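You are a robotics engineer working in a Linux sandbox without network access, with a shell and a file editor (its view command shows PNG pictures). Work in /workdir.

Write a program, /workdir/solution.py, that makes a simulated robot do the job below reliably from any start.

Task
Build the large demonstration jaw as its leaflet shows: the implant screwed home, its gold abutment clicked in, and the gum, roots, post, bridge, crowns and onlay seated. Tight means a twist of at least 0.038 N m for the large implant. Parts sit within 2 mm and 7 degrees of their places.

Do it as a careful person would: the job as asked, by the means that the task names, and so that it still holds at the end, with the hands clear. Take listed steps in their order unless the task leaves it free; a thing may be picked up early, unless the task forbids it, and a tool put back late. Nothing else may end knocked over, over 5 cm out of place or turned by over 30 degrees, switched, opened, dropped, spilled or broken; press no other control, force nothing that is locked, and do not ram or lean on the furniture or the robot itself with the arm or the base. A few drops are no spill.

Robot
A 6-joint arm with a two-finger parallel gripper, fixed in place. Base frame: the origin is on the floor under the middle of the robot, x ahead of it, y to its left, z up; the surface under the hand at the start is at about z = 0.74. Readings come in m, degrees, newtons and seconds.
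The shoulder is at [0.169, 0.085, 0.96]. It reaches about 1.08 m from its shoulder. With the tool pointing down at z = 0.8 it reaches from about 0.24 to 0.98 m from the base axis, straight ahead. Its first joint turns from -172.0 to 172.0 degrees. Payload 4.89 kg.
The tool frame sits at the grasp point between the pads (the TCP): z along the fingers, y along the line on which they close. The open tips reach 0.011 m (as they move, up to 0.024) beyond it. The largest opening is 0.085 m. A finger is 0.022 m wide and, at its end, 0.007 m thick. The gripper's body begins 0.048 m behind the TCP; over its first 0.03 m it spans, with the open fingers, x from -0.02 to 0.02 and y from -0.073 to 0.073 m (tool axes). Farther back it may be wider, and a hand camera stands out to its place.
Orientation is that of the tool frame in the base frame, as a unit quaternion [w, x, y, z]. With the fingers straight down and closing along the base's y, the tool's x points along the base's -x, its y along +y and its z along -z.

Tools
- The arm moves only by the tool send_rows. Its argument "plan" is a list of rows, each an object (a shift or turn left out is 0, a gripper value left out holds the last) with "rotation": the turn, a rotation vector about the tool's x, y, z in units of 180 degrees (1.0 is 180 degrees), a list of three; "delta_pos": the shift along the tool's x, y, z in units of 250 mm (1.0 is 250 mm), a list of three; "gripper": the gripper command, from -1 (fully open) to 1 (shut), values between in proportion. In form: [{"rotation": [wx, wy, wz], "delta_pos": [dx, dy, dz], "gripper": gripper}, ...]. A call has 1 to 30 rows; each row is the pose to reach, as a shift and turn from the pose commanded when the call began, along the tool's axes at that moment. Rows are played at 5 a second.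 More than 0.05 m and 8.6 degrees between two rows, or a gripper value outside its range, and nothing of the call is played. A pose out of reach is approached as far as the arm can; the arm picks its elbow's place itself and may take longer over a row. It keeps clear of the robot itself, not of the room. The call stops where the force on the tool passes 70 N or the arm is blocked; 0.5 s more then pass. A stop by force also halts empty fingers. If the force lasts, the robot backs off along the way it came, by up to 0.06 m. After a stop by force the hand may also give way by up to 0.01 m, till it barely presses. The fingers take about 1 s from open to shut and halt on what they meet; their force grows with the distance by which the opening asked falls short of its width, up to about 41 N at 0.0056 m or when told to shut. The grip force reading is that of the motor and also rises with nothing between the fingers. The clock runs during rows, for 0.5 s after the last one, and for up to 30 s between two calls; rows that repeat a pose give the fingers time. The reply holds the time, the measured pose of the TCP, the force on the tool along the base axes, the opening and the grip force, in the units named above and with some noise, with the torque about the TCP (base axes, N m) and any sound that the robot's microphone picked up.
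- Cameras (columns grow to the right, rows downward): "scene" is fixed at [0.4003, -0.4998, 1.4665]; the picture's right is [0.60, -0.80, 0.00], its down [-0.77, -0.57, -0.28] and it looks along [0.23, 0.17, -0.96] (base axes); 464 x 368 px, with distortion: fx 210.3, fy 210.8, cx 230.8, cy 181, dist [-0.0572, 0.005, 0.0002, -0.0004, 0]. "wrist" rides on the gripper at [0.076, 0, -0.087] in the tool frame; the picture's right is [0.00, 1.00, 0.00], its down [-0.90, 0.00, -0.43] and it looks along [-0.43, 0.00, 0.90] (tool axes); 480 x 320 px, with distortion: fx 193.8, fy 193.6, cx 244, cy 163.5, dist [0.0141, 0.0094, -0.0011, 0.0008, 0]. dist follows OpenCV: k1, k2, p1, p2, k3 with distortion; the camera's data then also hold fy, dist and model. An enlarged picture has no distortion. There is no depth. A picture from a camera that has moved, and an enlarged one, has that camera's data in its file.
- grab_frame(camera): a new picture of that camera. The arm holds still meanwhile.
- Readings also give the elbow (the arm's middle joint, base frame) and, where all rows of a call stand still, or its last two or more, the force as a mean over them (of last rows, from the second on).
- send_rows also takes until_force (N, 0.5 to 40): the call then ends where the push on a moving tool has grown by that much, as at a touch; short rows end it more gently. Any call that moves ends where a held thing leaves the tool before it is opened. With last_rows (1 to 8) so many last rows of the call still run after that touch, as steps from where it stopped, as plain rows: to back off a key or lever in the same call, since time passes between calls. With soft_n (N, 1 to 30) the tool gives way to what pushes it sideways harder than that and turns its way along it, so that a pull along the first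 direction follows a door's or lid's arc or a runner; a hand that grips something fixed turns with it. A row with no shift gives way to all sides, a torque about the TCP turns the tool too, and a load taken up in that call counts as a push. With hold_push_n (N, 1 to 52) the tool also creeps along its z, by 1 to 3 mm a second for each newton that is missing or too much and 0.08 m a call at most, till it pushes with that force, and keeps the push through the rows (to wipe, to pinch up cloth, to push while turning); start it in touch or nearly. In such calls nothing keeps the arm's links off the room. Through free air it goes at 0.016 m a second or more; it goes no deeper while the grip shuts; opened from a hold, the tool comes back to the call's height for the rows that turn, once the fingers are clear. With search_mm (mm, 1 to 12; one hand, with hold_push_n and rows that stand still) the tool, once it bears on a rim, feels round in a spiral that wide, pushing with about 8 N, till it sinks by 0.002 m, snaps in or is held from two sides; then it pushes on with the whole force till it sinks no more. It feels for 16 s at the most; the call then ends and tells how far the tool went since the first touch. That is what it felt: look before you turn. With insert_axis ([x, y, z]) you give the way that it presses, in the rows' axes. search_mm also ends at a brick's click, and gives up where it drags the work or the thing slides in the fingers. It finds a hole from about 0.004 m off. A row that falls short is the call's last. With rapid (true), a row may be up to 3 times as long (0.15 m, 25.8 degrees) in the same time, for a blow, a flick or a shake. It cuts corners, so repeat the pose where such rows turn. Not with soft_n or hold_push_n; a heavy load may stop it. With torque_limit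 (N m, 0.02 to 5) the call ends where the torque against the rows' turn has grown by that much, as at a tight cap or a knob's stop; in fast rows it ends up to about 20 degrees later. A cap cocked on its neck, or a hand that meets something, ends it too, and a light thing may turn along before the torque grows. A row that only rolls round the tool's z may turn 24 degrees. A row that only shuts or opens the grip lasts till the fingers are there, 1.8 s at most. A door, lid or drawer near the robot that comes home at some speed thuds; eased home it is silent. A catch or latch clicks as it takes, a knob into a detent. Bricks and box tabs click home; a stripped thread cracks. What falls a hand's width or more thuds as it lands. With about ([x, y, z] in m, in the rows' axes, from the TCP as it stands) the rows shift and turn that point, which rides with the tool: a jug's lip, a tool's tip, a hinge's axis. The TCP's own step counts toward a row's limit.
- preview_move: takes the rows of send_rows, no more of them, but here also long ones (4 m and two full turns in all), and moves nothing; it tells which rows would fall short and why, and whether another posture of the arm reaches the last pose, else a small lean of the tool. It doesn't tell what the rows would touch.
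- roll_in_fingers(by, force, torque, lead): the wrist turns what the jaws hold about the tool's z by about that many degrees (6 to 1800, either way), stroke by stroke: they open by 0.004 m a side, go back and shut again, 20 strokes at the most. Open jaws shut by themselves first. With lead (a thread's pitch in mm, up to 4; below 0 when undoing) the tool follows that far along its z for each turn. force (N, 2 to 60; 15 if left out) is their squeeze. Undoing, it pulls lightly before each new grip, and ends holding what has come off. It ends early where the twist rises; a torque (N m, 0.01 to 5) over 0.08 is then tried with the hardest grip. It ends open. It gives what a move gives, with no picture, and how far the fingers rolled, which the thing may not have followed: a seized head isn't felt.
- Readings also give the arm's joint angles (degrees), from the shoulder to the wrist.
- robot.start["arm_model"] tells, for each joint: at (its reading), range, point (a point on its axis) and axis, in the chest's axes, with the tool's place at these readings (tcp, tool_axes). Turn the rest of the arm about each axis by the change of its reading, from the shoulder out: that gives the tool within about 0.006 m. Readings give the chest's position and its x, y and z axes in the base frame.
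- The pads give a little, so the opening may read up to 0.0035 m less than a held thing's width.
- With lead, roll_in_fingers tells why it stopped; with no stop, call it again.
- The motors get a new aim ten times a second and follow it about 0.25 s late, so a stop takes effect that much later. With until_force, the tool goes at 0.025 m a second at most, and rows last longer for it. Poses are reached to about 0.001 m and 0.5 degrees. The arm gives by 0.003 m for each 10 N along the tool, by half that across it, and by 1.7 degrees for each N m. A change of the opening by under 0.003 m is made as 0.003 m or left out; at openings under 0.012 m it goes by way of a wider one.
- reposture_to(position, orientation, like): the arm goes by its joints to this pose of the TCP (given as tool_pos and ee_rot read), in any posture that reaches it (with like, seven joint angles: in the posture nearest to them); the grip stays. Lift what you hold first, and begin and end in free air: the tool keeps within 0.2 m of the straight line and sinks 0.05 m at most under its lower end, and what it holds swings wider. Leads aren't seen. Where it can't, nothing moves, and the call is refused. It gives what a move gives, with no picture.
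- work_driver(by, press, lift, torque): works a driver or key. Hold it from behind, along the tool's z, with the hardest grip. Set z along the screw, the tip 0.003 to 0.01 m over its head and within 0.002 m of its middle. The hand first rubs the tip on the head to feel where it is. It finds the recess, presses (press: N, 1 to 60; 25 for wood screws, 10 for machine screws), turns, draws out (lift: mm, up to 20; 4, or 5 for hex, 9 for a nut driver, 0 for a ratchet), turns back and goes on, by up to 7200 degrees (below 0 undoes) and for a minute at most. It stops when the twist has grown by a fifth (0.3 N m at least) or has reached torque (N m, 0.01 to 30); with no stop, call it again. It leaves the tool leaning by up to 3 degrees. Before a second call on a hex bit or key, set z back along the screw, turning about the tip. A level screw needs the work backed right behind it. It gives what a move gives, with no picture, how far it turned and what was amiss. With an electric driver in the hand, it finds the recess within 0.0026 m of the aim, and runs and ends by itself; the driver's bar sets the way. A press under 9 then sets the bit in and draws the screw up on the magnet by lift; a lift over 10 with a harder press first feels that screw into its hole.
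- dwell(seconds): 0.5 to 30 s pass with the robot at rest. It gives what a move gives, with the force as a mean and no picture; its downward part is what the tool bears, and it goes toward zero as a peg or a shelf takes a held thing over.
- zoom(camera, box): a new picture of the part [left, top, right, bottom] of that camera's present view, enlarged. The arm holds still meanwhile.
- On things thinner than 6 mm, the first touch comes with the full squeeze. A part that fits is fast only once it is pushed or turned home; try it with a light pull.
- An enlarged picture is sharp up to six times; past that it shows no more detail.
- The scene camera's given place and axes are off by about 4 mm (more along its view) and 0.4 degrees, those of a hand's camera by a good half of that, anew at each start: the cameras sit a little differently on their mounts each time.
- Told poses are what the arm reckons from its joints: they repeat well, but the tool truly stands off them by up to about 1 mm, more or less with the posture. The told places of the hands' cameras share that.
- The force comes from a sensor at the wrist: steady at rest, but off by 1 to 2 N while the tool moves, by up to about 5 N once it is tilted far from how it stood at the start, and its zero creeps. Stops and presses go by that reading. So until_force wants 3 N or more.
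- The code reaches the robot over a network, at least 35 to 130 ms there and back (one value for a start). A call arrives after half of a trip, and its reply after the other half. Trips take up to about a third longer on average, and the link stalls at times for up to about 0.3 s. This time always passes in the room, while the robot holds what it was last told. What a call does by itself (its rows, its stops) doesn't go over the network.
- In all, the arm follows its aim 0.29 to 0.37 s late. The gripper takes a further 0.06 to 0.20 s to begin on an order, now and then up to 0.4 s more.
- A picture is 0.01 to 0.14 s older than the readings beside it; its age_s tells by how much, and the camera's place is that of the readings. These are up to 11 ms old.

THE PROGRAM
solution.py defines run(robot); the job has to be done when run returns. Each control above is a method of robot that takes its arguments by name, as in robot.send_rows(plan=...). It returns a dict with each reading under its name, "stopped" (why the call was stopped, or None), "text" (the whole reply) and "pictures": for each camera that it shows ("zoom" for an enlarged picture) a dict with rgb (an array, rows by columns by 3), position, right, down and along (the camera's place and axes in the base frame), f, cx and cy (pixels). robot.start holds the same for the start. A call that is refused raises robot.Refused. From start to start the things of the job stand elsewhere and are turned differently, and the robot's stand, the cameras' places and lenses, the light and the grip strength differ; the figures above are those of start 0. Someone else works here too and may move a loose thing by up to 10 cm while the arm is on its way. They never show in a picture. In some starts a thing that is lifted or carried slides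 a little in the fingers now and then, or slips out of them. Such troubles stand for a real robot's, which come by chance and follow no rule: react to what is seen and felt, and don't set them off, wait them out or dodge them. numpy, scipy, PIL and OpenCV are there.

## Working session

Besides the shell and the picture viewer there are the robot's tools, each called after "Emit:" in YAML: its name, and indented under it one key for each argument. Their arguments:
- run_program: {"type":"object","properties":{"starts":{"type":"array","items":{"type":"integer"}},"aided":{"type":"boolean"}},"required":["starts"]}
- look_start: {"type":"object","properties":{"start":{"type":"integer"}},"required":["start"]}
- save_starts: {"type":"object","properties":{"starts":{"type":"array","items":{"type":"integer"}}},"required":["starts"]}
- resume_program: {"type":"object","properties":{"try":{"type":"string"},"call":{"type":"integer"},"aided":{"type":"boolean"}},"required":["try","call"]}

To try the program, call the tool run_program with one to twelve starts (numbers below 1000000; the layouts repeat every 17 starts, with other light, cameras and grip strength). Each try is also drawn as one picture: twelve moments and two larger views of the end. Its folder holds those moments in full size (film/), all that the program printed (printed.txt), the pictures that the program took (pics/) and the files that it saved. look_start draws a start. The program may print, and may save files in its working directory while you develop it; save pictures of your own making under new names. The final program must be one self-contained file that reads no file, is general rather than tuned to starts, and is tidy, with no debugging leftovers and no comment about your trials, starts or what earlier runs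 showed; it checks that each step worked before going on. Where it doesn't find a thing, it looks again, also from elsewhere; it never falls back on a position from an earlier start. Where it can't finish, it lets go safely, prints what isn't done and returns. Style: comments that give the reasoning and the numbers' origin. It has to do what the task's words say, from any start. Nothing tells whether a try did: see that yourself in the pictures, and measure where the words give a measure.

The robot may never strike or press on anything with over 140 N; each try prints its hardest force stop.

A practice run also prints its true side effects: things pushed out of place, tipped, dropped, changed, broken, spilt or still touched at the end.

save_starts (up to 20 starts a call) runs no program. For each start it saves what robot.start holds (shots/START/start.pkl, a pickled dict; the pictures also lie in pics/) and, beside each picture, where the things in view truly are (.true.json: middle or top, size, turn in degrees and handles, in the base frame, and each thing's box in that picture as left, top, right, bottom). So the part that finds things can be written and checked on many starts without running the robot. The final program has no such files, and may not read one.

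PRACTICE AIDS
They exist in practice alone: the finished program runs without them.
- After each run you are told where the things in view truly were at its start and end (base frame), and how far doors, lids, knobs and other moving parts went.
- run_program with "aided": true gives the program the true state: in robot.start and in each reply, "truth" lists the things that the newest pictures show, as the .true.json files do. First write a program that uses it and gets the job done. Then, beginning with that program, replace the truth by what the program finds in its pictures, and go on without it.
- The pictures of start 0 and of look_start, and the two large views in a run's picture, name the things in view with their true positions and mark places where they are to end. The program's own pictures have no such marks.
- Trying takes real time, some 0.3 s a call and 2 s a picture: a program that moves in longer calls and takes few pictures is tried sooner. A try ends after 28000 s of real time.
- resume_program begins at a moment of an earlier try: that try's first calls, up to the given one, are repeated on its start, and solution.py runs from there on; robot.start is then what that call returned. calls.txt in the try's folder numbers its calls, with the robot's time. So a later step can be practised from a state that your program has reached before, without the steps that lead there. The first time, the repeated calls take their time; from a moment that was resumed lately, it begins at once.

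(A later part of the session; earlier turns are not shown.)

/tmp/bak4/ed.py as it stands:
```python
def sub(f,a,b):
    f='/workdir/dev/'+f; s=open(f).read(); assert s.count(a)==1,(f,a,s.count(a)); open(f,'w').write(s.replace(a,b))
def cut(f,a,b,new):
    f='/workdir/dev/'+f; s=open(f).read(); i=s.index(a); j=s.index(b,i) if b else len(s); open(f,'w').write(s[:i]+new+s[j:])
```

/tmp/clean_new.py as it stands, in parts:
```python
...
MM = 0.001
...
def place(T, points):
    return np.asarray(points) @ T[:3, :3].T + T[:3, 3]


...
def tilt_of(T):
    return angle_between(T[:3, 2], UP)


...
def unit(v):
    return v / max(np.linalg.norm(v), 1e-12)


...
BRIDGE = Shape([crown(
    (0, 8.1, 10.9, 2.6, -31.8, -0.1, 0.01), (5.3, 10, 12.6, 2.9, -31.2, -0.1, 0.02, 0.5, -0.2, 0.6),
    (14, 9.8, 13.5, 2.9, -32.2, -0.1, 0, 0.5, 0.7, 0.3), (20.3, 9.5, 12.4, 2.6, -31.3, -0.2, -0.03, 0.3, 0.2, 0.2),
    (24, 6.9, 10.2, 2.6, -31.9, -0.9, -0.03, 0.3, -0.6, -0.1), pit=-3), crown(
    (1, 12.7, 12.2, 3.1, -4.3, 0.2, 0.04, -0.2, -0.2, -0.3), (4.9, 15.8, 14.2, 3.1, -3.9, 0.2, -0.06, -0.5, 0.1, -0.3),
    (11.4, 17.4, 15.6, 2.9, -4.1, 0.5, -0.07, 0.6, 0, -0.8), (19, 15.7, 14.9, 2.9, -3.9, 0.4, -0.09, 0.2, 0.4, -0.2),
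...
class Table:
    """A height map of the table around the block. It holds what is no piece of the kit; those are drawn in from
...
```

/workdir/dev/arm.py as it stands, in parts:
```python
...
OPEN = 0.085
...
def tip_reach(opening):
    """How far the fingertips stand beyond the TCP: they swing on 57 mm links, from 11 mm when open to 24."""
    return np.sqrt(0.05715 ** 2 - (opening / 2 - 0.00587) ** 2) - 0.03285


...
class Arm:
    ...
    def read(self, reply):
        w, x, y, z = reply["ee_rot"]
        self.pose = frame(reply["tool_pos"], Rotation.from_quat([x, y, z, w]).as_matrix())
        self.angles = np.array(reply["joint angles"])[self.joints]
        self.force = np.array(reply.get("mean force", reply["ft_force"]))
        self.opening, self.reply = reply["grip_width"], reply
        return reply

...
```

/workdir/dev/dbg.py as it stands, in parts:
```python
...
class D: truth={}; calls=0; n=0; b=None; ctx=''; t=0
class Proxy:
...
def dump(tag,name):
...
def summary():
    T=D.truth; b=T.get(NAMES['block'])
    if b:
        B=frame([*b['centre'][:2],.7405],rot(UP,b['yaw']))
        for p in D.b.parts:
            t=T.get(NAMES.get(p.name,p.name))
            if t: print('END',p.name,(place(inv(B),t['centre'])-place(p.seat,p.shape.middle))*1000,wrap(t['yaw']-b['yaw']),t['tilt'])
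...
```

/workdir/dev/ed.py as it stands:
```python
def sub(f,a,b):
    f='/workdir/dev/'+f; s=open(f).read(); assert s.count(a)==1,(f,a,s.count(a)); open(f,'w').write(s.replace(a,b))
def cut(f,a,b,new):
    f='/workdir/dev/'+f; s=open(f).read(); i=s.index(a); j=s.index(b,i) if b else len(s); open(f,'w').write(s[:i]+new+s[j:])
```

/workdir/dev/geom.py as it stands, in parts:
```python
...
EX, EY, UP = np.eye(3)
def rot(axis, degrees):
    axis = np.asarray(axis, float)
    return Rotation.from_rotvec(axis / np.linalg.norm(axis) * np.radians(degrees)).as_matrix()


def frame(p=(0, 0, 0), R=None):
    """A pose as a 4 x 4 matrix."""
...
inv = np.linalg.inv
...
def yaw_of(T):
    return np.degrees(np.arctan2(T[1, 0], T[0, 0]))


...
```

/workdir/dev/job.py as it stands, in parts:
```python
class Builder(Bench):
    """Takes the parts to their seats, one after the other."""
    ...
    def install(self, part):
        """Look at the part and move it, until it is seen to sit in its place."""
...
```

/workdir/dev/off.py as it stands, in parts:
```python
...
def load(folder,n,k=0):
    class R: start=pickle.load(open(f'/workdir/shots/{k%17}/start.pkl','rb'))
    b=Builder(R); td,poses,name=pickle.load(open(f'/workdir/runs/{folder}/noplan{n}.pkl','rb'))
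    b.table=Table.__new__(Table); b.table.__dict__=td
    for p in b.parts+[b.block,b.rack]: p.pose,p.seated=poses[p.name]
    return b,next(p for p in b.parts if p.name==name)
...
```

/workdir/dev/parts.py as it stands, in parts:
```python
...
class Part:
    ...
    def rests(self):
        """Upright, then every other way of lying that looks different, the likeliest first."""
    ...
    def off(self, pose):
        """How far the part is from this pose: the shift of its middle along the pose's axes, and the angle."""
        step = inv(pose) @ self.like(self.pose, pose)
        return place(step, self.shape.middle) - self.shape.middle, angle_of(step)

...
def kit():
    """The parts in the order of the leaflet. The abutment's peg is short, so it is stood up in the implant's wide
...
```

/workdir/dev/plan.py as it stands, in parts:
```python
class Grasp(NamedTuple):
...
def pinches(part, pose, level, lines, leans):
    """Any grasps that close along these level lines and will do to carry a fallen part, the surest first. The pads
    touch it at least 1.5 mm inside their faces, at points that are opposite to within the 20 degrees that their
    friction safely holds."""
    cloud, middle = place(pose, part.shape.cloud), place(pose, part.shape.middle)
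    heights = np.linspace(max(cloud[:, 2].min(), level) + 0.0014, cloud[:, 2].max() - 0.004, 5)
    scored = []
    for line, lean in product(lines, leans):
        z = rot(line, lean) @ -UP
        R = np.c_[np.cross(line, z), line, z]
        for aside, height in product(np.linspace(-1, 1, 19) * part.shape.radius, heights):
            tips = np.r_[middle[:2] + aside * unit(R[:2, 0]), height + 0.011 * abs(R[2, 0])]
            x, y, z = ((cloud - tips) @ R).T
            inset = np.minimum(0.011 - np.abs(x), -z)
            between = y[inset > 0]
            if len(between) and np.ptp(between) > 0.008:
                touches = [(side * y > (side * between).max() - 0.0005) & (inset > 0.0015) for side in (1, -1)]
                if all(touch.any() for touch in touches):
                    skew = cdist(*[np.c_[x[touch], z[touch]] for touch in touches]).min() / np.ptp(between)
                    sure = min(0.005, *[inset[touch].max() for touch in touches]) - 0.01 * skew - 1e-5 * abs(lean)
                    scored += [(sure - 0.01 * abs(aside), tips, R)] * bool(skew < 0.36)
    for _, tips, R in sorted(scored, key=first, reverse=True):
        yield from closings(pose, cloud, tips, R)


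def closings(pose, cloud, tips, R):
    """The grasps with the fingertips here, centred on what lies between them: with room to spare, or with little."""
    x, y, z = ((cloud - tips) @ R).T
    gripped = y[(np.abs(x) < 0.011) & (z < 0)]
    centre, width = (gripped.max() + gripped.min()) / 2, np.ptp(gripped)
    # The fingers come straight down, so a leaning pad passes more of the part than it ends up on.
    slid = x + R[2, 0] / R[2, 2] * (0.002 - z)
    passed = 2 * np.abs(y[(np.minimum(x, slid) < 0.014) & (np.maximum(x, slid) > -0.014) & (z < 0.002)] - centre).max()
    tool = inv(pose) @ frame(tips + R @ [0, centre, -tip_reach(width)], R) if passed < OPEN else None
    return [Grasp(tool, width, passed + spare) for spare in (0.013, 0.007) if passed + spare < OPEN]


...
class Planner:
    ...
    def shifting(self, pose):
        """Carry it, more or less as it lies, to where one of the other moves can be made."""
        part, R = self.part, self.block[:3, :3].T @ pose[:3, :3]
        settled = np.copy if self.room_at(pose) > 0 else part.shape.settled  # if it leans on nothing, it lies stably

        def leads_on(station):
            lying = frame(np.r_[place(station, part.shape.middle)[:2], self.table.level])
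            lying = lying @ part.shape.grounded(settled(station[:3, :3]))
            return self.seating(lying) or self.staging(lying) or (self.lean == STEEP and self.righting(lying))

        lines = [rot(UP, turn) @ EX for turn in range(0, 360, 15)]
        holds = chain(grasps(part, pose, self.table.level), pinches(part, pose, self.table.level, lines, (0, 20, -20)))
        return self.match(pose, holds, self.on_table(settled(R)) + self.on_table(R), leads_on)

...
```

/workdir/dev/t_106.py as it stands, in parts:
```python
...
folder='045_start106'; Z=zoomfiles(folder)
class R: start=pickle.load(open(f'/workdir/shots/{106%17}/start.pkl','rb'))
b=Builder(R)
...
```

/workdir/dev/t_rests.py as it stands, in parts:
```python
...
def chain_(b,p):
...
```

```bash
cd /workdir/dev; cat shapes.py; sed -n 70,175p geom.py
```

```text
# The kit's shapes in mm, measured from enlarged pictures. Each has its origin in the middle of its foot, with
# z up and x along the jaw as it sits when built. Rows are the arguments of ring or tooth_ring.

def loft(*rows):
    return [ring(*row) for row in rows]


def crown(*rows, pit):
    """Tooth rings, closed by a small one that lies this far over the last."""
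    rings = [tooth_ring(*row) for row in rows]
    middle = rings[-1].mean(0)
    return rings + [(rings[-1] - middle) * [0.25, 0.25, 0.1] + middle + [0, 0, pit]]


def sockets(z):
    return loft((z, 8.6, 11.2, 8.5, -70), (z, 9.5, 12.2, 9.4, -22.1),
                (z, 13.4, 14.3, 10.1, 35.5), (z, 13.4, 14.3, 10.1, 68.9))


BLOCK = Shape([loft((0, 111.7, 39.7, 8), (12, 111.7, 39.7, 8)), loft((12, 98.8, 23.9, 9.7), (52, 98.8, 23.9, 9.7))]
              + [loft((52, 2.45, 2.45, None, x), (57.4, 2.45, 2.45, None, x), (59.1, 1.7, 1.7, None, x))
                 for x in (-89, 91)], sockets(52) + loft((52, 6.05, 6.05, None, -45.9)))
RACK = Shape([loft((0, 188, 26, 4), (35.6, 188, 26, 4))],
             loft((35.6, 14, 14.8, 10.6, -164.5), (35.6, 9.1, 11.6, 8.9, -70.5), (35.6, 6, 6, None, -23.5),
                  (35.6, 14, 14.8, 10.6, 23.5), (35.6, 10, 12.6, 9.8, 117.5),
                  (35.6, 2.9, 2.9, None, -117.5), (35.6, 3.8, 3.8, None, 70.5), (35.6, 8, 5.5, 2.5, 164.5)))
GUM = Shape([loft((0, 98.6, 22.6, 9.8), (8.4, 98.6, 22.6, 9.8), (9.3, 97.6, 21.6, 8.8))],
            sockets(9.3) + loft((9.3, 8.45, 8.45, None, -45.9), (9.3, 2.9, 2.9, None, -89), (9.3, 2.9, 2.9, None, 91)),
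            smooth=[0])
IMPLANT = Shape([loft((0, 3.05, 3.05), (3.1, 5.4, 5.4), (28.1, 5.4, 5.4)), loft((28.1, 7.45, 7.45), (43, 7.45, 7.45))],
                loft((43, 4.2, 4.2)))
CANINE = Shape([loft((0, 2.7, 5.3, 1.6), (9.8, 4.7, 7.2, 4.5), (31, 7.35, 9.85, 7), (46, 7.35, 9.85, 7.2))],
               loft((46, 3.4, 3.4)))
PREMOLAR = Shape([loft((0, 3.7, 5.9, 2.2), (8.8, 5.8, 8, 5.5), (30.5, 8.5, 10.85, 7.5), (46, 8.5, 10.85, 8.4)),
                  loft((46, 5.5, 7.5), (57.3, 4.5, 6.1), (59.2, 3.2, 4.5))])
MOLAR_BODY = loft((0, 7.6, 8.3, 3.5), (10.6, 10.1, 10.9, 8), (30.4, 12.3, 13.1, 9.3), (46, 12.2, 13.1, 9))
MOLAR = Shape([MOLAR_BODY, loft((46, 8.2, 9.8), (57, 6.7, 8.2), (59.3, 4.8, 6.9))])
DRILLED = Shape([MOLAR_BODY, [tooth_ring(46, 12.3, 13.7, 2.95, 0, -0.3, 0.06),
                              tooth_ring(51.4, 14.6, 15.2, 2.95, 0, -0.1, 0.06),
                              tooth_ring(59.1, 15.4, 16.4, 2.95, 0, -0.3, 0.07)]], loft((59.1, 8.4, 6.4, 3.1)))
POST = Shape([loft((0, 1.7, 1.7), (1, 2.3, 2.3), (13, 2.3, 2.3)), loft((13, 4.7, 6.7), (23.7, 4, 5.7), (26.4, 2.9, 4))])
ABUTMENT = Shape([loft((0, 2.5, 2.5), (1, 3.2, 3.2), (8, 3.2, 3.2)), loft((8, 7.55, 7.55), (8.7, 7.55, 7.55)),
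                  loft((8.7, 5.7, 5.7), (19.2, 4.9, 4.9), (22.1, 3.4, 3.4))])
ONLAY = Shape([loft((0, 6.5, 4, 2), (7, 7, 4.5, 2)), crown(
    (7, 15.1, 16.3, 3.1, 0.1, 0.1, 0.08), (10.7, 15, 16.1, 2.8, -0.2, 0, 0.06, 0, -0.3, -0.9),
    (13.9, 13.1, 15.4, 2.9, 0.6, -0.5, 0.13, 0.6, -0.7, -1.4),
    (18.3, 9.8, 12.7, 3.2, -0.5, 0.2, 0.05, 0.9, 1.2, -1.6), pit=-3)], smooth=[1])
BRIDGE = Shape([crown(
    (0, 8.1, 10.9, 2.6, -31.8, -0.1, 0.01), (5.3, 10, 12.6, 2.9, -31.2, -0.1, 0.02, 0.5, -0.2, 0.6),
    (14, 9.8, 13.5, 2.9, -32.2, -0.1, 0, 0.5, 0.7, 0.3), (20.3, 9.5, 12.4, 2.6, -31.3, -0.2, -0.03, 0.3, 0.2, 0.2),
    (24, 6.9, 10.2, 2.6, -31.9, -0.9, -0.03, 0.3, -0.6, -0.1), pit=-3), crown(
    (1, 12.7, 12.2, 3.1, -4.3, 0.2, 0.04, -0.2, -0.2, -0.3), (4.9, 15.8, 14.2, 3.1, -3.9, 0.2, -0.06, -0.5, 0.1, -0.3),
    (11.4, 17.4, 15.6, 2.9, -4.1, 0.5, -0.07, 0.6, 0, -0.8), (19, 15.7, 14.9, 2.9, -3.9, 0.4, -0.09, 0.2, 0.4, -0.2),
    (22.9, 12.1, 11.9, 3.3, -4.5, 0.1, -0.03, 0.4, 0.2, -0.4), pit=-3), crown(
    (0, 13.2, 13.1, 2.7, 26.5, 0.1, 0.08), (4.3, 15, 15.1, 3.1, 26.6, 0.3, 0.07, 0.4, 0.2, -0.3),
    (13, 16.1, 16.5, 3.1, 26.5, 0.2, 0.07, -0.1, 0.9, 0.3), (18.9, 14.9, 15.7, 2.7, 26.8, 0, 0.11, 0.1, -0.2, -1),
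    (22.2, 12.6, 12.2, 3.6, 26.7, -0.4, 0.13, 0.3, -1.1, -0.4), pit=-3)], smooth=[0, 1, 2],
    under=loft((0, 5.9, 7.9, None, -31.3), (0, 8.6, 10.2, None, 26.3)))
POINTED = Shape([crown(
    (0, 7.2, 11.1, 2.25, -0.1, 1.6, -0.09), (5, 8.4, 12.5, 2.3, 0.1, 1, -0.06, -0.5, 0.4, 0.5),
    (12, 11.1, 10.9, 1.9, 0.1, -0.2, 0.1, -0.1, 0, -0.1), (21.6, 10.4, 6.1, 2.3, -0.2, -1.1, 0.26, -1.2, -0.4, -0.5),
    (25.7, 8.4, 4.5, 1.6, 0, -0.9, 0.12, -1.2, 0.3, -1.1), (29.5, 3.2, 1.9, 2, 0.2, -0.5, 0, -0.8, -0.3, -0.1),
    pit=1.2)], smooth=[0], under=loft((0, 5.1, 7.1)))
IMPLANT_CROWN = Shape([crown(
    (0, 8.4, 10.6, 2.6, 0, 0.2, -0.11), (5.5, 10.4, 12.8, 2.3, 0, 0, -0.09, -0.4, 0.6, -0.3),
    (10.9, 10.8, 13.6, 2.4, 0, 0.2, -0.09, 0.4, -0.2, -0.4), (17, 10.3, 13, 2.3, 0, 0.2, -0.1, -0.3, -1.1, -0.6),
    (20.7, 9.4, 11.7, 2.3, 0.1, -0.1, 0, -0.1, -2.2, -0.2), (22.9, 8.8, 9.1, 2.1, -0.1, -0.4, 0, 0.1, -3.7, 0.4),
    pit=-1.9)], smooth=[0], under=loft((0, 6.1, 6.1)))
    c, s = np.cos(t), np.sin(t)
    r = (np.abs(c) ** power + np.abs(s) ** power) ** (-1 / power)
    return np.c_[x + a * r * c * (1 + taper * r * s), y + b * r * s,
                 z + slope * s + saddle * np.cos(2 * t) + cusps * np.cos(4 * t)]


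class Shape:
    """A mesh of lofted solids, with the rims of holes drawn on their upper and lower faces. A smooth solid has a
    crease only round its foot."""
    samples = 150  # of its outline

    def __init__(self, solids, rims=(), smooth=(), under=()):
        points, faces, creases, n = [], [], set(), 28
        k, k1 = np.arange(n), (np.arange(n) + 1) % n
        for number, rings in enumerate(solids):
            rings = np.array(rings)
            base = sum(len(p) for p in points)
            ends = base + rings.size // 3
            points += [rings.reshape(-1, 3), rings[[0, -1]].mean(1)]
            for level in range(len(rings) - 1):
                lo, hi = base + level * n, base + level * n + n
                faces += [np.c_[lo + k, lo + k1, hi + k1], np.c_[lo + k, hi + k1, hi + k]]
            faces += [np.c_[base + k1, base + k, np.full(n, ends)],
                      np.c_[ends - n + k, ends - n + k1, np.full(n, ends + 1)]]
            creases |= {tuple(sorted((base + level * n + i, base + level * n + j)))
                        for level in range(1 if number in smooth else len(rings)) for i, j in zip(k, k1)}
        self.faces = np.vstack(faces)
        self.points = np.vstack([*points, *under, *rims]) * MM
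        corner = self.points[self.faces]
        normals = np.cross(corner[:, 1] - corner[:, 0], corner[:, 2] - corner[:, 0])
        self.areas = np.linalg.norm(normals, axis=1) / 2
        self.normals = np.vstack([normals / (2 * self.areas[:, None] + 1e-18), -UP, UP])  # the last two for rims
        sides = {}
        for f, face in enumerate(self.faces):
            for i in range(3):
                sides.setdefault(tuple(sorted((face[i], face[i - 1]))), []).append(f)
        # An edge is a crease where its two faces meet at over 35 degrees.
        rows = [(*e, *f, e in creases and self.normals[f[0]] @ self.normals[f[1]] < 0.82) for e, f in sides.items()]
        for number, side in enumerate([-2] * len(under) + [-1] * len(rims)):
            base = sum(len(p) for p in points) + number * n
            rows += [(base + i, base + j, side, side, True) for i, j in zip(k, k1)]
        rows = np.array(rows, int)
        self.edges, self.sides, self.sharp = rows[:, :2], rows[:, 2:4], rows[:, 4] > 0
        self.rims = [np.float32(rim[:, :2] * MM) for rim in rims]
        self.low, self.high = self.points.min(0), self.points.max(0)
        self.middle = (self.low + self.high) / 2
        self.radius = np.linalg.norm(self.points - self.middle, axis=1).max()

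    def joined(self, bodies):
        """This shape and these bodies, (shape, pose) each, as one rigid shape whose outline can be fitted."""
        whole = copy(self)
        whole.samples = 500
        for shape, pose in bodies:
            points, faces = len(whole.points), len(whole.faces)
            whole.points = np.vstack([whole.points, place(pose, shape.points)])
            whole.faces = np.vstack([whole.faces, shape.faces + points])
            whole.edges = np.vstack([whole.edges, shape.edges + points])
            whole.sides = np.vstack([whole.sides, shape.sides + faces * (shape.sides >= 0)])
            whole.normals = np.vstack([whole.normals[:-2], shape.normals @ pose[:3, :3].T])
            whole.sharp = np.r_[whole.sharp, shape.sharp]
        return whole

    @cached_property
    def cloud(self):
        """Points all over the surface, one to 4 square mm."""
        chance = np.random.default_rng(0)
        faces = chance.choice(self.faces, int(self.areas.sum() / (2 * MM) ** 2), p=self.areas / self.areas.sum())
        spread = np.einsum("pc,pck->pk", chance.dirichlet([1, 1, 1], len(faces)), self.points[faces])
        return np.vstack([self.points, spread])

    def encloses(self, point):
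        """Whether the point lies over 2 mm under the top, and not in a hole."""
        column = self.cloud[np.hypot(*(self.cloud - point)[:, :2].T) < 0.003, 2]
        return (len(column) > 0 and column.min() < point[2] < column.max() - 0.002
                and all(cv2.pointPolygonTest(rim, point[:2], False) < 0 for rim in self.rims))

    def grounded(self, R):
        """The pose with this orientation that has its middle over the origin and its lowest point at z = 0."""
        return frame(np.r_[-(R @ self.middle)[:2], -(self.points @ R[2]).min()], R)

    @cached_property
    def facets(self):
        """Of its hull: their normals, and their distances from its centre."""
        planes = ConvexHull(self.points).equations
        return planes[:, :3], -planes[:, :3] @ self.cloud.mean(0) - planes[:, 3]

    def settled(self, R):
        """Its orientation once it has been put down turned so: it tips from facet to facet until its weight bears
        on the one that it lies on."""
        (downs, heights), down = self.facets, -R[2]
        for _ in range(20):
            down = downs[np.argmax(downs @ down / heights)]
        return Rotation.align_vectors([-UP], [R @ down])[0].as_matrix() @ R


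def between(A, B, share):
    turn = Rotation.from_rotvec(share * turn_of(inv(A) @ B)).as_matrix()
    return frame(A[:3, 3] + share * (B[:3, 3] - A[:3, 3]), A[:3, :3] @ turn)


def shifted(T, by):
    return frame(T[:3, 3] + by, T[:3, :3])
```

```bash
cd /workdir/dev; cat arm.py drop.py
```

```text
class Trouble(Exception):
    """A step did not work; the message says which."""


DOWN = np.diag([-1.0, 1.0, -1.0])  # fingers straight down, closing along the base's y
OPEN = 0.085
BALL = np.array([rot(UP, turn) @ rot(EY, slope) @ EX for turn in range(0, 360, 30) for slope in (0, 25, 50, 75)])


def tip_reach(opening):
    """How far the fingertips stand beyond the TCP: they swing on 57 mm links, from 11 mm when open to 24."""
    return np.sqrt(0.05715 ** 2 - (opening / 2 - 0.00587) ** 2) - 0.03285


def outward(point):
    return unit(point * [1, 1, 0])


class Arm:
    """Motion and kinematics. Rows count from the commanded pose, which isn't told, so it is tracked as aim."""

    def __init__(self, robot):
        self.robot = robot
        start, model = robot.start, robot.start["arm_model"]
        self.joints = [i for i, axis in enumerate(model["axis"]) if any(axis)]
        chest = frame(start["chest position"], np.array(start["chest axes"]).T)
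        self.rest, self.limits = np.array(model["at"])[self.joints], np.array(model["range"])[self.joints]
        self.pivots = place(chest, np.array(model["point"])[self.joints])
        self.axes = np.array([unit(chest[:3, :3] @ model["axis"][i]) for i in self.joints])
        self.tool = chest @ frame(model["tcp"], Rotation.from_matrix(np.array(model["tool_axes"]).T).as_matrix())
        self.read(start)
        self.aim = self.pose

    def read(self, reply):
        w, x, y, z = reply["ee_rot"]
        self.pose = frame(reply["tool_pos"], Rotation.from_quat([x, y, z, w]).as_matrix())
        self.angles = np.array(reply["joint angles"])[self.joints]
        self.force = np.array(reply.get("mean force", reply["ft_force"]))
        self.opening, self.reply = reply["grip_width"], reply
        return reply

    def forward(self, angles):
        """The tool's pose, and a point on each joint's axis and that axis."""
        turns = Rotation.from_rotvec(self.axes * np.radians(angles - self.rest)[:, None]).as_matrix()
        T, pivots, axes = np.eye(4), [], []
        for turn, pivot, axis in zip(turns, self.pivots, self.axes):
            pivots.append(place(T, pivot))
            axes.append(T[:3, :3] @ axis)
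            T = T @ frame(pivot - turn @ pivot, turn)
        return T @ self.tool, np.array(pivots), np.array(axes)

    def solve(self, T, near=None):
        """Joint angles for a tool pose in the elbow-up posture, or None. The elbow stays 12 degrees from
        straight, the wrist 20 from its singularity and the last joint 6 from its stops."""
        if near is None:
            bearing = np.degrees(np.arctan2(T[1, 3] - self.pivots[0, 1], T[0, 3] - self.pivots[0, 0]))
            near = [bearing - 12, 35, 85, 120, 90, wrap(bearing - 12 - yaw_of(T[:3, :3] @ DOWN))]
        q = np.array(near, float)
        for _ in range(30):
            now, pivots, axes = self.forward(q)
            error = np.r_[T[:3, 3] - now[:3, 3], 0.3 * turn_of(T[:3, :3] @ now[:3, :3].T)]
            if np.linalg.norm(error) < 3e-4:
                q[5] = wrap(q[5])
                inside = np.all((q > self.limits[:, 0] + 6) & (q < self.limits[:, 1] - 6))
                return q if inside and 20 < q[4] < 160 else None
            J = np.vstack([np.cross(axes, now[:3, 3] - pivots).T, 0.3 * axes.T])
            step = np.degrees(np.linalg.solve(J.T @ J + 1e-4 * np.eye(6), J.T @ error))
            q += step * min(1, 25 / np.abs(step).max())
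            q[2] = max(q[2], 12)
        return None

    def links(self, angles):
        """Points around the wrist and the end of the forearm, taken as balls of 65 mm radius. The forearm lies
        to one side along the axis of the fourth joint."""
        _, pivots, axes = self.forward(angles)
        along = unit(pivots[2] - pivots[3])
        centres = [pivots[4]] + [pivots[3] + side * axes[3] + back * along
                                 for side in (-0.1, 0, 0.1) for back in (0, 0.1)]
        return (np.array(centres)[:, None] + 0.065 * BALL).reshape(-1, 3)

    def play(self, poses, opening=None, **options):
        """Send these tool poses as rows, 30 to a call. Returns why it stopped, or None."""
        for done in range(0, len(poses), 30):
            batch, plan = poses[done:done + 30], []
            for pose in batch:
                step = inv(self.aim) @ pose
                plan.append({"delta_pos": (step[:3, 3] / 0.25).tolist(), "rotation": (turn_of(step) / np.pi).tolist()})
                if opening is not None:
                    plan[-1]["gripper"] = float(np.clip(1 - 2 * opening / OPEN, -1, 1))
            before = self.force
            reply = self.read(self.robot.send_rows(plan=plan, **options))
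            if reply["stopped"] or "hold_push_n" in options:
                self.aim = self.pose
                return reply["stopped"]
            # The arm lands anywhere within about 0.6 mm and 0.35 degrees of its aim, so a reading
            # corrects the aim only in part, and not at all while a load bends the arm.
            self.aim = batch[-1]
            if max(np.linalg.norm(self.force), np.linalg.norm(before)) < 4:
                if np.linalg.norm((self.pose - self.aim)[:3, 3]) > 0.006:
                    self.aim = self.pose
                    return "it fell short"
                self.aim = between(self.aim, self.pose, 0.25)
        return None

    def line(self, T, step=0.04, rest=0, opening=None, **options):
        """Straight to T in rows of at most this step, then as many rows at rest."""
        count = max(np.linalg.norm(T[:3, 3] - self.aim[:3, 3]) / step, angle_of(inv(self.aim) @ T) / 8, 1)
        count = int(np.ceil(count))
        poses = [between(self.aim, T, k / count) for k in range(1, count + 1)]
        return self.play(poses + [T] * rest, opening, **options)

    def crossing(self, T, level):
        """Poses from over the tool to over T, at this level or higher. The tool turns as it would on a move by
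        joints, which keeps the last joint within its stops, and is drawn in where it would be out of reach."""
        goal = self.solve(T)
        if goal is None:
            raise Trouble("a pose is out of reach")
        start, end = [np.r_[pose[:2, 3], max(pose[2, 3], level)] for pose in (self.aim, T)]
        count = int(np.ceil(max(np.linalg.norm(end - start) / 0.04, np.abs(goal - self.angles).max() / 7, 1)))
        poses = []
        for share in np.linspace(0, 1, count + 1):
            angles = self.angles + (goal - self.angles) * share
            R = {0: self.aim, 1: T}.get(share, self.forward(angles)[0])[:3, :3]
            pose = frame(start + (end - start) * share, R)
            drawn = (shifted(pose, -by * outward(pose[:3, 3])) for by in np.arange(0, 0.1, 0.01))
            poses.append(next((near for near in drawn if self.solve(near, angles) is not None), pose))
        return poses

    def follow(self, corners, opening=None):
        """Through free air by these poses, in rows within the limit of 0.05 m and 8.6 degrees."""
        poses = []
        for a, b in zip([self.aim] + corners, corners):
            count = int(np.ceil(max(np.linalg.norm(b[:3, 3] - a[:3, 3]) / 0.045, angle_of(inv(a) @ b) / 8.3) - 1e-3))
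            poses += [between(a, b, k / count) for k in range(1, count + 1)]
        stopped = self.play(poses + corners[-1:], opening)
        if stopped:
            raise Trouble(f"the arm was stopped on its way ({stopped})")

    def feel(self, T, force=4, step=0.004):
        """Slowly straight to T. Returns whether something is in the way. The force reads a few newtons off while the
        tool moves, so a stop over 3.5 mm from the end counts only if a second go gets no farther."""
        stop = None
        while self.line(T, step, rest=1, until_force=force):
            here = self.pose[:3, 3]
            if np.linalg.norm(here - T[:3, 3]) < 0.0035 or (stop is not None and np.linalg.norm(here - stop) < 0.0007):
                return True
            stop = here
        return False

    def relax(self):
        """Take the load off: the arm gives by 0.3 mm a newton, so its aim may lie far from where it is."""
        for _ in range(3):
            if np.linalg.norm(self.force) > 3:
                self.line(shifted(self.aim, self.force * [0.5, 0.5, 1] * 0.0003), rest=2)
        if np.linalg.norm(self.force) < 4:
            self.aim = self.pose

    def set_opening(self, opening):
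        self.play([self.aim] * 3, opening)

# ---- development: made-up slips ----
_get=Proxy.__getattr__
def getattr_(s,n):
    f=_get(s,n)
    if n!='send_rows': return f
    def g(**k):
        b=D.b
        if not hasattr(D,'rng'):
            D.rng=np.random.default_rng(int(s.start['pictures']['scene']['rgb'].sum())+DROPSEED); D.left=None; D.done=set(); D.cur=None
        if not b or not b.held: D.cur=None; return f(**k)
        if D.cur is None:
            D.cur=b.held; D.left=None
            if b.held.name not in D.done and D.rng.random()<DROPS.get(b.held.name,DROPS['*']): D.left=int(D.rng.integers(12,62))
        if D.left is None or 'torque_limit' in k or k.get('until_force',0)>8 or 'gripper' in k['plan'][0]: return f(**k)
        if D.left>=len(k['plan']): D.left-=len(k['plan']); return f(**k)
        k['plan']=k['plan'][:max(D.left,1)]; D.left=None; r=f(**k)
        if r['stopped']: return r
        D.done.add(b.held.name); w=r['grip_width']; z={'delta_pos':[0,0,0],'rotation':[0,0,0]}
        f(plan=[dict(z,gripper=float(np.clip(1-2*(w+.012)/OPEN,-1,1)))]*3); r=f(plan=[dict(z,gripper=1)]*3)
        t=D.truth.get(NAMES.get(b.held.name,b.held.name))
        print('   ## DROP',b.held.name,'from',place(inv(b.block.pose),r['tool_pos'])*1000,'w %.0f'%(r['grip_width']*1000),'call',D.calls)
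        r=dict(r); r['stopped']='the held thing left the tool'; return r
    return g
Proxy.__getattr__=getattr_
def a_survey2(s,b,r):
    for n in getattr(D,'done',set())-getattr(D,'shown',set()):
        t=D.truth.get(NAMES.get(n,n)); p=next(p for p in s.parts if p.name==n)
        if t: print('   ## LIES',n,place(inv(s.block.pose),t['centre'])*1000,'tilt',t['tilt'],'found' if p.pose is not None and np.linalg.norm(p.middle-t['centre'])<.012 else 'NOT FOUND')
    D.shown=set(getattr(D,'done',set()))
hook('survey',a_survey2)
DROPSEED=1
DROPS={'*':0.25,'post':.5,'abutment':.5,'pointed crown':.5,'implant crown':.5,'onlay':.5,'bridge':.5,'gum':.4}
_install=Builder.install
def install(s,p):
    if p.name in D.failed: return
    try: _install(s,p)
    except Trouble as e:
        t=D.truth.get(NAMES.get(p.name,p.name)); D.failed.add(p.name)
        print('   ## FAILED',p.name,t and (place(inv(s.block.pose),t['centre'])*1000,t['tilt']))
        if p.name=='gum': raise
        s.missing=lambda: [q for q in Builder.missing(s) if q.name not in D.failed]
Builder.install=install; D.failed=set()
```

```bash
cd /workdir/dev; cat t_rests.py; echo ------; cat t_plan.py; echo -----; cat t_noplan.py; grep -l "LIES bridge" ../runs/*/printed.txt | while read f; do echo $f; grep -A14 "LIES bridge" $f | grep "LIES bridge\|plan bridge\|== bridge\|FAILED\|^bridge" | cut -c1-150; done
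```

```text
exec(open('/workdir/dev/off.py').read())
def chain_(b,p):
    s=''; t0=time.time()
    for i in range(6):
        m=next_move(b,p)
        if not m: s+=' NOPLAN'; break
        g,target,rise,final=m; A,Z=p.pose@g.tool,target@g.tool
        if final: s+=' seat'; break
        rack=b.in_rack(p,target); R=target[:3,:3]
        p.pose=min(b.holes(p),key=lambda h:np.linalg.norm(h-target)) if rack and tilt_of(target)>1 else target if rack else frame(np.r_[place(target,p.shape.middle)[:2],b.table.level])@p.shape.grounded(p.shape.settled(R))
        s+=' [%.0f>%.0f r%.0f t%.0f>%.0f%s]'%(tilt_of(A@frame(R=DOWN))*np.sign(A[2,0]),tilt_of(Z@frame(R=DOWN))*np.sign(Z[2,0]),rise*1000,tilt_of(target),tilt_of(p.pose),' rack'*rack)
    return s+' %.0fs'%(time.time()-t0)
if __name__=='__main__':
  b,_=load('026_start28',4,28)
  for i in map(int,sys.argv[1:]):
    p=b.parts[i]
    for q in b.parts[:i]: q.pose=b.seat_of(q); q.seated=True
    for rest in p.rests[1:]:
        for h in (10,130):
            p.pose=b.block.pose@frame([-.038,-.165,0],rot(UP,h))@rest; u=rest[2,:3]
            print(p.name,'%.0f@%.0f'%(tilt_of(rest),np.degrees(np.arctan2(u[1],u[0]))),chain_(b,p),flush=True)
------
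exec(open('/workdir/dev/off.py').read())
def bench(k):
    class R: start=pickle.load(open(f'/workdir/shots/{k%17}/start.pkl','rb'))
    b=Bench(R); V,T,B,bodies=setup(k); b.table=Table(V,B); t0=time.time()
    ok=[b.locate(bar,V,B[:3,3]) for bar in (b.block,b.rack,b.gum)]
    b.find_parts(V); b.table.forget(b.bodies())
    out=[]
    for p in [b.block,b.rack]+b.parts:
        t=T.get(NAMES.get(p.name,p.name))
        if p.pose is None: out.append(p.name+' MISSING')
        elif t:
            d=np.linalg.norm((p.middle-t['centre'])[:2])*1000
            if d>6: out.append(p.name+' off %.0f'%d)
    print('start',k,'%.0fs'%(time.time()-t0),out)
    return b,T
if __name__=='__main__':
  for k in map(int,sys.argv[1:]):
    b,T=bench(k); pickle.dump({p.name:p.pose for p in [b.block,b.rack]+b.parts},open(f'/tmp/poses{k}.pkl','wb'))
    for p in b.parts:
        if p.pose is None: continue
        s=''; t0=time.time()
        for i in range(4):
            m=next_move(b,p)
            if not m: s+=' NOPLAN'; break
            g,target,rise,final=m; A,Z=p.pose@g.tool,target@g.tool
            s+=' [lean %.0f>%.0f w%.0f o%.0f r%.0f %s]'%(angle_between(A[:3,2],-UP),angle_between(Z[:3,2],-UP),g.width*1000,g.opening*1000,rise*1000,'seat' if final else np.round(place(inv(b.block.pose),target[:3,3])*1000))
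            p.pose=target
            if final: break
        if i or 'NOPL' in s or time.time()-t0>2: print('   ',p.name,s,'%.1fs'%(time.time()-t0))
-----
exec(open('/workdir/dev/off.py').read())
def show(b,p):
    s=''; t0=time.time()
    for i in range(4):
        m=next_move(b,p)
        if not m: s+=' NOPLAN'; break
        g,target,rise,final=m; A,Z=p.pose@g.tool,target@g.tool
        s+=' [lean %.0f>%.0f w%.0f o%.0f r%.0f at %s %s]'%(angle_between(A[:3,2],-UP),angle_between(Z[:3,2],-UP),g.width*1000,g.opening*1000,rise*1000,np.round(place(g.tool,[0,0,tip_reach(g.width)])*1000),'seat' if final else np.round(place(inv(b.block.pose),target[:3,3])*1000))
        p.pose=target
        if final: break
    print('   ',p.name,s,'%.1fs'%(time.time()-t0))
if __name__=='__main__':
  for a in sys.argv[1:]:
    f,n=a.split(':'); show(*load(f,int(n),int(f.split('start')[1])))
../runs/027_start33/printed.txt
   ## LIES bridge [ 9.3 -1.3 79.9] tilt 0 found
== bridge True call 464 t 797 real 818
../runs/027_start35/printed.txt
   ## LIES bridge [-272.7  -96.4   13. ] tilt 0 found
== bridge True call 471 t 755 real 805
../runs/027_start36/printed.txt
   ## LIES bridge [-256.9  -68.2   13.2] tilt 0 found
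== bridge True call 822 t 1405 real 2917
../runs/027_start37/printed.txt
   ## LIES bridge [ 44.9 166.5  11.9] tilt 176 found
  plan bridge (array([120.4,  86.5,  34.9]), '107') 13s
bridge: the fingers did not close on the bridge
  plan bridge (array([-37. , 127.2,  37.3]), '106') 18s
  plan bridge None 93s
../runs/029_start40/printed.txt
   ## LIES bridge [-18.2 -67.6  16. ] tilt 79 found
  plan bridge None 4s
bridge: there is no way to take hold of it
  plan bridge None 3s
bridge: there is no way to take hold of it
  plan bridge None 3s
bridge: there is no way to take hold of it
  plan bridge None 4s
../runs/029_start43/printed.txt
   ## LIES bridge [-39.9 -57.3  12.5] tilt 176 found
  plan bridge None 10s
bridge: there is no way to take hold of it
bridge: the bridge is not where it was thought to be
bridge: it was not found
  plan bridge None 10s
bridge: there is no way to take hold of it
bridge: it was not found
```

```bash
cd /workdir; python - <<'E'
import json,glob
n=0
for f in sorted(glob.glob('shots/*/pics/*scene*.true.json'))[:6]:
    for t in json.load(open(f)):
        if 'bridge' in t['name']: print(f,t)
E
cat dev/build.sh; cat dev/exp.py | head -40; cat dev/rep.sh
```

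```text
#!/bin/bash
# usage: build.sh extra-files...
cd /workdir/dev; cat head.py geom.py shapes.py see.py find.py arm.py parts.py table.py bench.py plan.py job.py "$@" > ../solution.py


import pickle
NAMES={'implant':'large implant','gum':'gum strip','canine root':'hollow canine root','post':'core post','abutment':'implant abutment','bridge':'large bridge','pointed crown':'large pointed crown','implant crown':'large implant crown','onlay':'molar onlay','block':'demonstration jaw block','rack':'root rack'}
np.set_printoptions(precision=2,suppress=True,linewidth=200)
class X:
    def __init__(s,robot):
        s.robot=robot; s.arm=Arm(robot); s.parts=kit(); s.P={p.name:p for p in s.parts}; s.block=Part('block',BLOCK); s.rack=Part('rack',RACK)
        w=robot.start['pictures'].get('wrist'); s.mount=np.eye(4); s.truth={}; s.held=None; s.log=[]
        s.cam=frame([.076,0,-.087],np.c_[[0,1,0],[-.903,0,-.43],[-.43,0,.903]]); s.note(robot.start)
        st=pickle.load(open('/workdir/shots/1/start.pkl','rb')) if w is None else robot.start
        class R: start=st
        s.cam=inv(Arm(R).pose)@View(st['pictures']['wrist']).told
    def note(s,r): s.truth.update({t['name']:t for t in r.get('truth',[])})
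    def t(s,p): return s.truth.get(NAMES.get(p.name,p.name))
    def zoom(s,shape,pose,margin=.008):
        q=place(inv(s.arm.pose@s.cam),place(pose,shape.points)); uv=[244,163.5]+193.8*q[:,:2]/q[:,2:]; m=margin*193.8/q[:,2].min()
        lo,hi=uv.min(0)-m,uv.max(0)+m; half=np.array([1.5,1])*np.clip(((hi-lo)/2/[1.5,1]).max(),27,160); c=np.clip((lo+hi)/2,half,[480,320]-half)
        r=s.robot.zoom(camera='wrist',box=[int(round(x)) for x in (*(c-half),*(c+half))]); s.note(r)
        new=View(r['pictures']['zoom']).told@inv(s.cam); print('      settle',(new[:3,3]-s.arm.pose[:3,3])*1000) if np.linalg.norm(new[:3,3]-s.arm.pose[:3,3])>.0004 else 0; s.arm.pose=new
        v=View(r['pictures']['zoom'],s.mount,[(hand_shape(round(s.arm.opening/MM)),s.arm.pose)]); s.last=(r['pictures']['zoom'],s.arm.pose,s.arm.opening); return v
    def others(s,part): return [p.body for p in s.parts+[s.block,s.rack] if p is not part and p.pose is not None and (p is not s.held)]+([(s.held.shape,s.arm.pose@s.grip)] if s.held and s.held is not part else [])
    def show(s,name,shape,pose,views):
        ims=[]
        for v in views:
            im=np.clip(v.rgb[:,:,::-1]*1.4,0,255).astype(np.uint8).copy()
            for u in outline(shape,pose,v,(),200)[1]: cv2.circle(im,tuple((u*8).astype(int)),6,(255,0,0),-1,cv2.LINE_AA,3)
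            ims.append(im)
        s.n=getattr(s,'n',0)+1; cv2.imwrite(f'v{s.n:03d}_{name.replace(" ","_")}.png',np.hstack(ims))
    def calibrate(s):
        b=s.t(s.block); B=frame([*b['centre'][:2],.7405],rot(UP,b['yaw'])); V=[]
        for yaw in (0,90,180):
            R=B[:3,:3]@rot(UP,yaw)@DOWN
            for back in ((.03,) if yaw!=90 else (.076,0)):
                s.arm.travel(frame(place(B,[0,0,.14])-R@[back,0,0],R),.88,OPEN); V.append(s.zoom(BLOCK,B,.015))
        B=fit(BLOCK,B,V,reaches=(6,4,3),count=300)
        B,s.mount=fit(BLOCK,B,V,spread=(10,10,5,.01,.01,10),reaches=(4,3,2,1.4,1,.7,.5,.5),mount=s.mount,count=300)
        B=frame(B[:3,3],rot(UP,yaw_of(B)))
        s.block.pose=B; s.table=B[2,3]; print('block',B[:3,3]*1000,yaw_of(B),support(BLOCK,B,V),'mount',s.mount[:3,3]*1000,angle_of(s.mount)); s.show('block',BLOCK,B,V)
    def rel(s,part,pose=None):
#!/bin/bash
# short report of runs/NNN_*
for d in /workdir/runs/$1_*; do echo "--- $(basename $d) $(grep -c . $d/calls.txt) calls $(grep '^==' $d/printed.txt | tail -1)"; grep -E "^ *## |^[a-zA-Z]|Error|False|LOST" $d/printed.txt | grep -v -E "^END|twist at the wrist|torque grew|^==|^survey [0-9]+ #[0-9]+ mount \[[^]]*\] \[\]|heard: snap" | cut -c1-${2:-200} | head -${3:-14}; doneTraceback (most recent call last):
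  File "<stdin>", line 5, in <module>
TypeError: string indices must be integers, not 'str'
```

```bash
cd /workdir; grep -h -o '"name": "large bridge"[^}]*' shots/[1-4]/pics/*scene*.true.json | head -4; head -c 600 $(ls shots/1/pics/*scene*.true.json)
```

```text
"name": "large bridge", "centre": [0.578, -0.156, 0.753], "size": [0.085, 0.033, 0.026], "yaw": -67.0, "tilt": 0, "foot_top_z": [0.74, 0.766], "box": [125, 209, 157, 221]
"name": "large bridge", "centre": [0.089, 0.857, 0.753], "size": [0.085, 0.033, 0.026], "yaw": 115.0, "tilt": 0, "foot_top_z": [0.74, 0.766], "box": [97, 300, 128, 325]
"name": "large bridge", "centre": [0.544, -0.341, 0.753], "size": [0.085, 0.033, 0.026], "yaw": 175.0, "tilt": 0, "foot_top_z": [0.74, 0.766], "box": [142, 223, 151, 244]
"name": "large bridge", "centre": [0.58, -0.273, 0.753], "size": [0.085, 0.033, 0.026], "yaw": 177.0, "tilt": 0, "foot_top_z": [0.74, 0.766], "box": [223, 179, 245, 197]
{"time_s": 0.0, "things": [{"name": "demonstration jaw block", "centre": [0.622, -0.376, 0.769], "size": [0.224, 0.08, 0.059], "yaw": -86.0, "tilt": 0, "foot_top_z": [0.74, 0.799], "box": [176, 206, 267, 262]}, {"name": "gum strip", "centre": [0.728, -0.429, 0.745], "size": [0.198, 0.046, 0.009], "yaw": -91.0, "tilt": 0, "foot_top_z": [0.74, 0.749], "box": [221, 190, 292, 229]}, {"name": "hollow canine root", "centre": [0.498, -0.189, 0.763], "size": [0.014, 0.019, 0.046], "yaw": 23.0, "tilt": 0, "foot_top_z": [0.74, 0.786], "box": [123, 237, 137, 249]}, {"name": "premolar root", "centre": [0.
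```

Emit:
save_starts:
  starts: [106]

```text
shots/106: start.pkl, pics/000_scene.true.json, pics/000_wrist.true.json
```

```bash
cd /workdir/dev; sed -n 235,300p see.py
```

```text
    for shape, pose in bodies:
        for pixel in outline(shape, pose, view, bodies, 1500)[1]:
            cv2.circle(keep, pixel.round().astype(int), 2, 0, -1)
    wiped.tensor = view.tensor * keep[..., None]
    return wiped


def refit(shape, pose, views, others, spreads, **options):
    """The best (support, pose) of fits with these spreads, each with the handicap that a freer fit has to make up."""
    poses = [(fit(shape, pose, views, others, spread, **options), handicap) for spread, handicap in spreads.items()]
    return max(((support(shape, T, views, others) - handicap, T) for T, handicap in poses), key=first)


def first(entry):
    return entry[0]


class Eye:
    """The wrist camera. Its told place is about 1 mm off the tool's told pose, so it is reckoned from the tool."""

    def __init__(self, robot, arm):
        self.robot, self.arm = robot, arm
        self.whole = View(robot.start["pictures"]["wrist"])
        self.in_tool, self.mount = inv(arm.pose) @ self.whole.told, np.eye(4)

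    def take(self, box):
        picture = self.robot.zoom(camera="wrist", box=[int(round(edge)) for edge in box])["pictures"]["zoom"]
        # The picture's axes are told more finely than the tool's quaternion.
        tool = self.arm.pose = frame(self.arm.pose[:3, 3], camera_pose(picture)[:3, :3] @ self.in_tool[:3, :3].T)
        return View(picture, tool @ self.in_tool, self.mount, [(hand_shape(round(self.arm.opening / MM)), tool)])

    def take_of(self, shape, pose, margin=0.008):
        """The smallest picture that holds this body; a box under a sixth of the view would show no more."""
        q = place(inv(self.arm.pose @ self.in_tool) @ pose, shape.points)
        scale = self.whole.f / np.maximum(q[:, 2:], 0.03)
        pixels = self.whole.centre + q[:, :2] * scale
        low, high = np.clip([(pixels - margin * scale).min(0), (pixels + margin * scale).max(0)], 0, self.whole.size)
        half = self.whole.size / 2 * np.clip(((high - low) / self.whole.size).max(), 1 / 6, 1)
        middle = np.clip((low + high) / 2, half, self.whole.size - half)
        return self.take([*(middle - half), *(middle + half)])
```

```bash
cd /workdir/dev; export OMP_NUM_THREADS=1 OPENBLAS_NUM_THREADS=1; cat > t_b.py <<'E'
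exec(open('/workdir/dev/off.py').read())
p=kit()[8]
print(BRIDGE.low*1000,BRIDGE.high*1000,[round(tilt_of(r)) for r in p.rests])
for rest in p.rests[:4]:
    cloud=place(rest,BRIDGE.cloud); line=unit(rest[:3,0]*[1,1,0])
    print('tilt %.0f'%tilt_of(rest),'top %.1f'%(cloud[:,2].max()*1000), 'pitch %.1f'%np.degrees(np.arcsin(rest[2,0])))
    y=cloud@line
    print([(h,round(np.ptp(y[cloud[:,2]>h*MM])*1000,1)) for h in range(10,int(cloud[:,2].max()*1000)-1,2)])
E
python t_b.py
```

```text
[-42.  -16.3   0. ] [42.8 16.7 24.8] [0, 178, 77, 78, 128, 84, 85, 125]
tilt 0 top 24.8 pitch 0.0
[(10, np.float64(84.8)), (12, np.float64(84.8)), (14, np.float64(84.7)), (16, np.float64(84.0)), (18, np.float64(83.1)), (20, np.float64(81.3)), (22, np.float64(78.6))]
tilt 178 top 24.9 pitch -1.4
[(10, np.float64(84.6)), (12, np.float64(84.0)), (14, np.float64(83.8)), (16, np.float64(83.3)), (18, np.float64(83.1)), (20, np.float64(81.2)), (22, np.float64(80.3))]
tilt 77 top 33.5 pitch 1.8
[(10, np.float64(84.9)), (12, np.float64(84.9)), (14, np.float64(84.8)), (16, np.float64(84.7)), (18, np.float64(84.4)), (20, np.float64(84.0)), (22, np.float64(82.9)), (24, np.float64(82.3)), (26, np.float64(79.8)), (28, np.float64(76.0)), (30, np.float64(50.4))]
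tilt 78 top 33.0 pitch 2.0
[(10, np.float64(84.7)), (12, np.float64(84.7)), (14, np.float64(84.7)), (16, np.float64(84.7)), (18, np.float64(84.5)), (20, np.float64(84.5)), (22, np.float64(83.4)), (24, np.float64(82.6)), (26, np.float64(78.9)), (28, np.float64(56.8)), (30, np.float64(51.1))]
```

```bash
cd /workdir/dev; export OMP_NUM_THREADS=1 OPENBLAS_NUM_THREADS=1; python - <<'E'
exec(open('/workdir/dev/ed.py').read())
sub('plan.py','''    tool = inv(pose) @ frame(tips + R @ [0, centre, -tip_reach(width)], R) if passed < OPEN else None
    return [Grasp(tool, width, passed + spare) for spare in (0.013, 0.007) if passed + spare < OPEN]
''','''    # The bridge is as long as the fingers open. They can pass the tops of its rounded ends, which centre it.
    openings = {min(passed + spare, OPEN) for spare in (0.013, 0.007) if passed < OPEN - 0.0008}
    return [Grasp(inv(pose) @ frame(tips + R @ [0, centre, -tip_reach(width)], R), width, opening)
            for opening in sorted(openings, reverse=True)]
''')
sub('plan.py','''    scored = []
    for line, lean in product(lines, leans):
''','''    # The bridge would swing round in a grip that is askew to it.
    lines, scored = [line for line in lines if part.shape is not BRIDGE or not 0.1 < abs(line @ pose[:3, 0]) < 0.99], []
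    for line, lean in product(lines, leans):
''')
sub('plan.py','''        lines = [rot(UP, turn) @ EX for turn in range(0, 360, 15)]
''','''        lines = [rot(UP, yaw_of(pose) + turn) @ EX for turn in range(0, 360, 15)]
''')
E
grep -n "def yaw_of" -A3 geom.py
cat > t_b2.py <<'E'
exec(open('/workdir/dev/t_rests.py').read().split("if __name__")[0])
for n in map(int,sys.argv[1:]):
    b,p=load('045_start106',n,106); print(n,tilt_of(p.pose),chain_(b,p),flush=True)
E
python t_b2.py 0 1 & python t_b2.py 2 3; wait
```

```text
44:def yaw_of(T):
45-    return np.degrees(np.arctan2(T[1, 0], T[0, 0]))
46-
47-
0 175.75326620556024  [28>-50 r0 t106>94] [-42>31 r0 t21>0] seat 25s
2 177.9612901076526  [42>-45 r0 t92>96] [-0>61 r0 t35>0] seat 27s
3 79.41893826687112  [28>-23 r1 t28>0] seat 3s
1 176.46730818664346  [3>2 r0 t178>178] [35>-38 r1 t106>94] [-21>38 r1 t35>0] seat 96s
```

```bash
cd /workdir/dev; cat > res.py <<'E'

# ---- development: resume with a known state ----
def run(robot):
    D.t0=time.time(); D.file=open('replies.txt','w',buffering=1); D.log=[]; D.truth={}; D.calls=D.n=0; D.b=None
    P=Proxy(robot); now=P.start
    S=pickle.load(open('/workdir/dev/state.pkl','rb')); P.start=S['start']
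    b=Builder(P); b.arm.read(P.dwell(seconds=0.5)); b.arm.aim=b.arm.pose
    b.table=Table.__new__(Table); b.table.__dict__=S['table']; b.white=S['white']; b.eye.mount=S['mount']
    for p in b.parts+[b.block,b.rack]:
        p.pose,p.seated=S['poses'][p.name]; p.fast=p.fast or p.seated
    try:
        b.parts[8].pose=None
        SCRIPT(b)
    except Exception: print(traceback.format_exc())
    summary(); pickle.dump(D.log,open('log.pkl','wb')); print(' '*3000)
def SCRIPT(b):
    b.install(b.parts[8])
E
cat >> t_106.py <<'E'
pickle.dump(dict(start=pickle.load(open('/workdir/shots/106/start.pkl','rb')),table=t.__dict__,white=b.white,mount=mount,poses={q.name:(q.pose,q.seated) for q in b.parts+[b.block,b.rack]}),open('/workdir/dev/state.pkl','wb'))
E
sed -i 's/^    t0=time.time(); m=next_move(b,p).*/    m=None/; s/shots\/{106%17}/shots\/106/' t_106.py; export OMP_NUM_THREADS=1 OPENBLAS_NUM_THREADS=1; python t_106.py | tail -3; ./build.sh dbg.py res.py
```

```text
[('bridge', array([ 696., -409.,  757.])), ('pointed crown', array([ 748., -497.,  756.])), ('implant crown', array([ 403., -563.,  754.])), ('onlay', array([ 470., -639.,  779.])), ('rack', array([ 471., -474.,  758.])), ('block', array([ 595., -448.,  770.]))]
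tilt 79.41893826687112 yaw -47.19220788319026 [ 0.7  -0.41  0.76] False 0.6371993003932304
none
```

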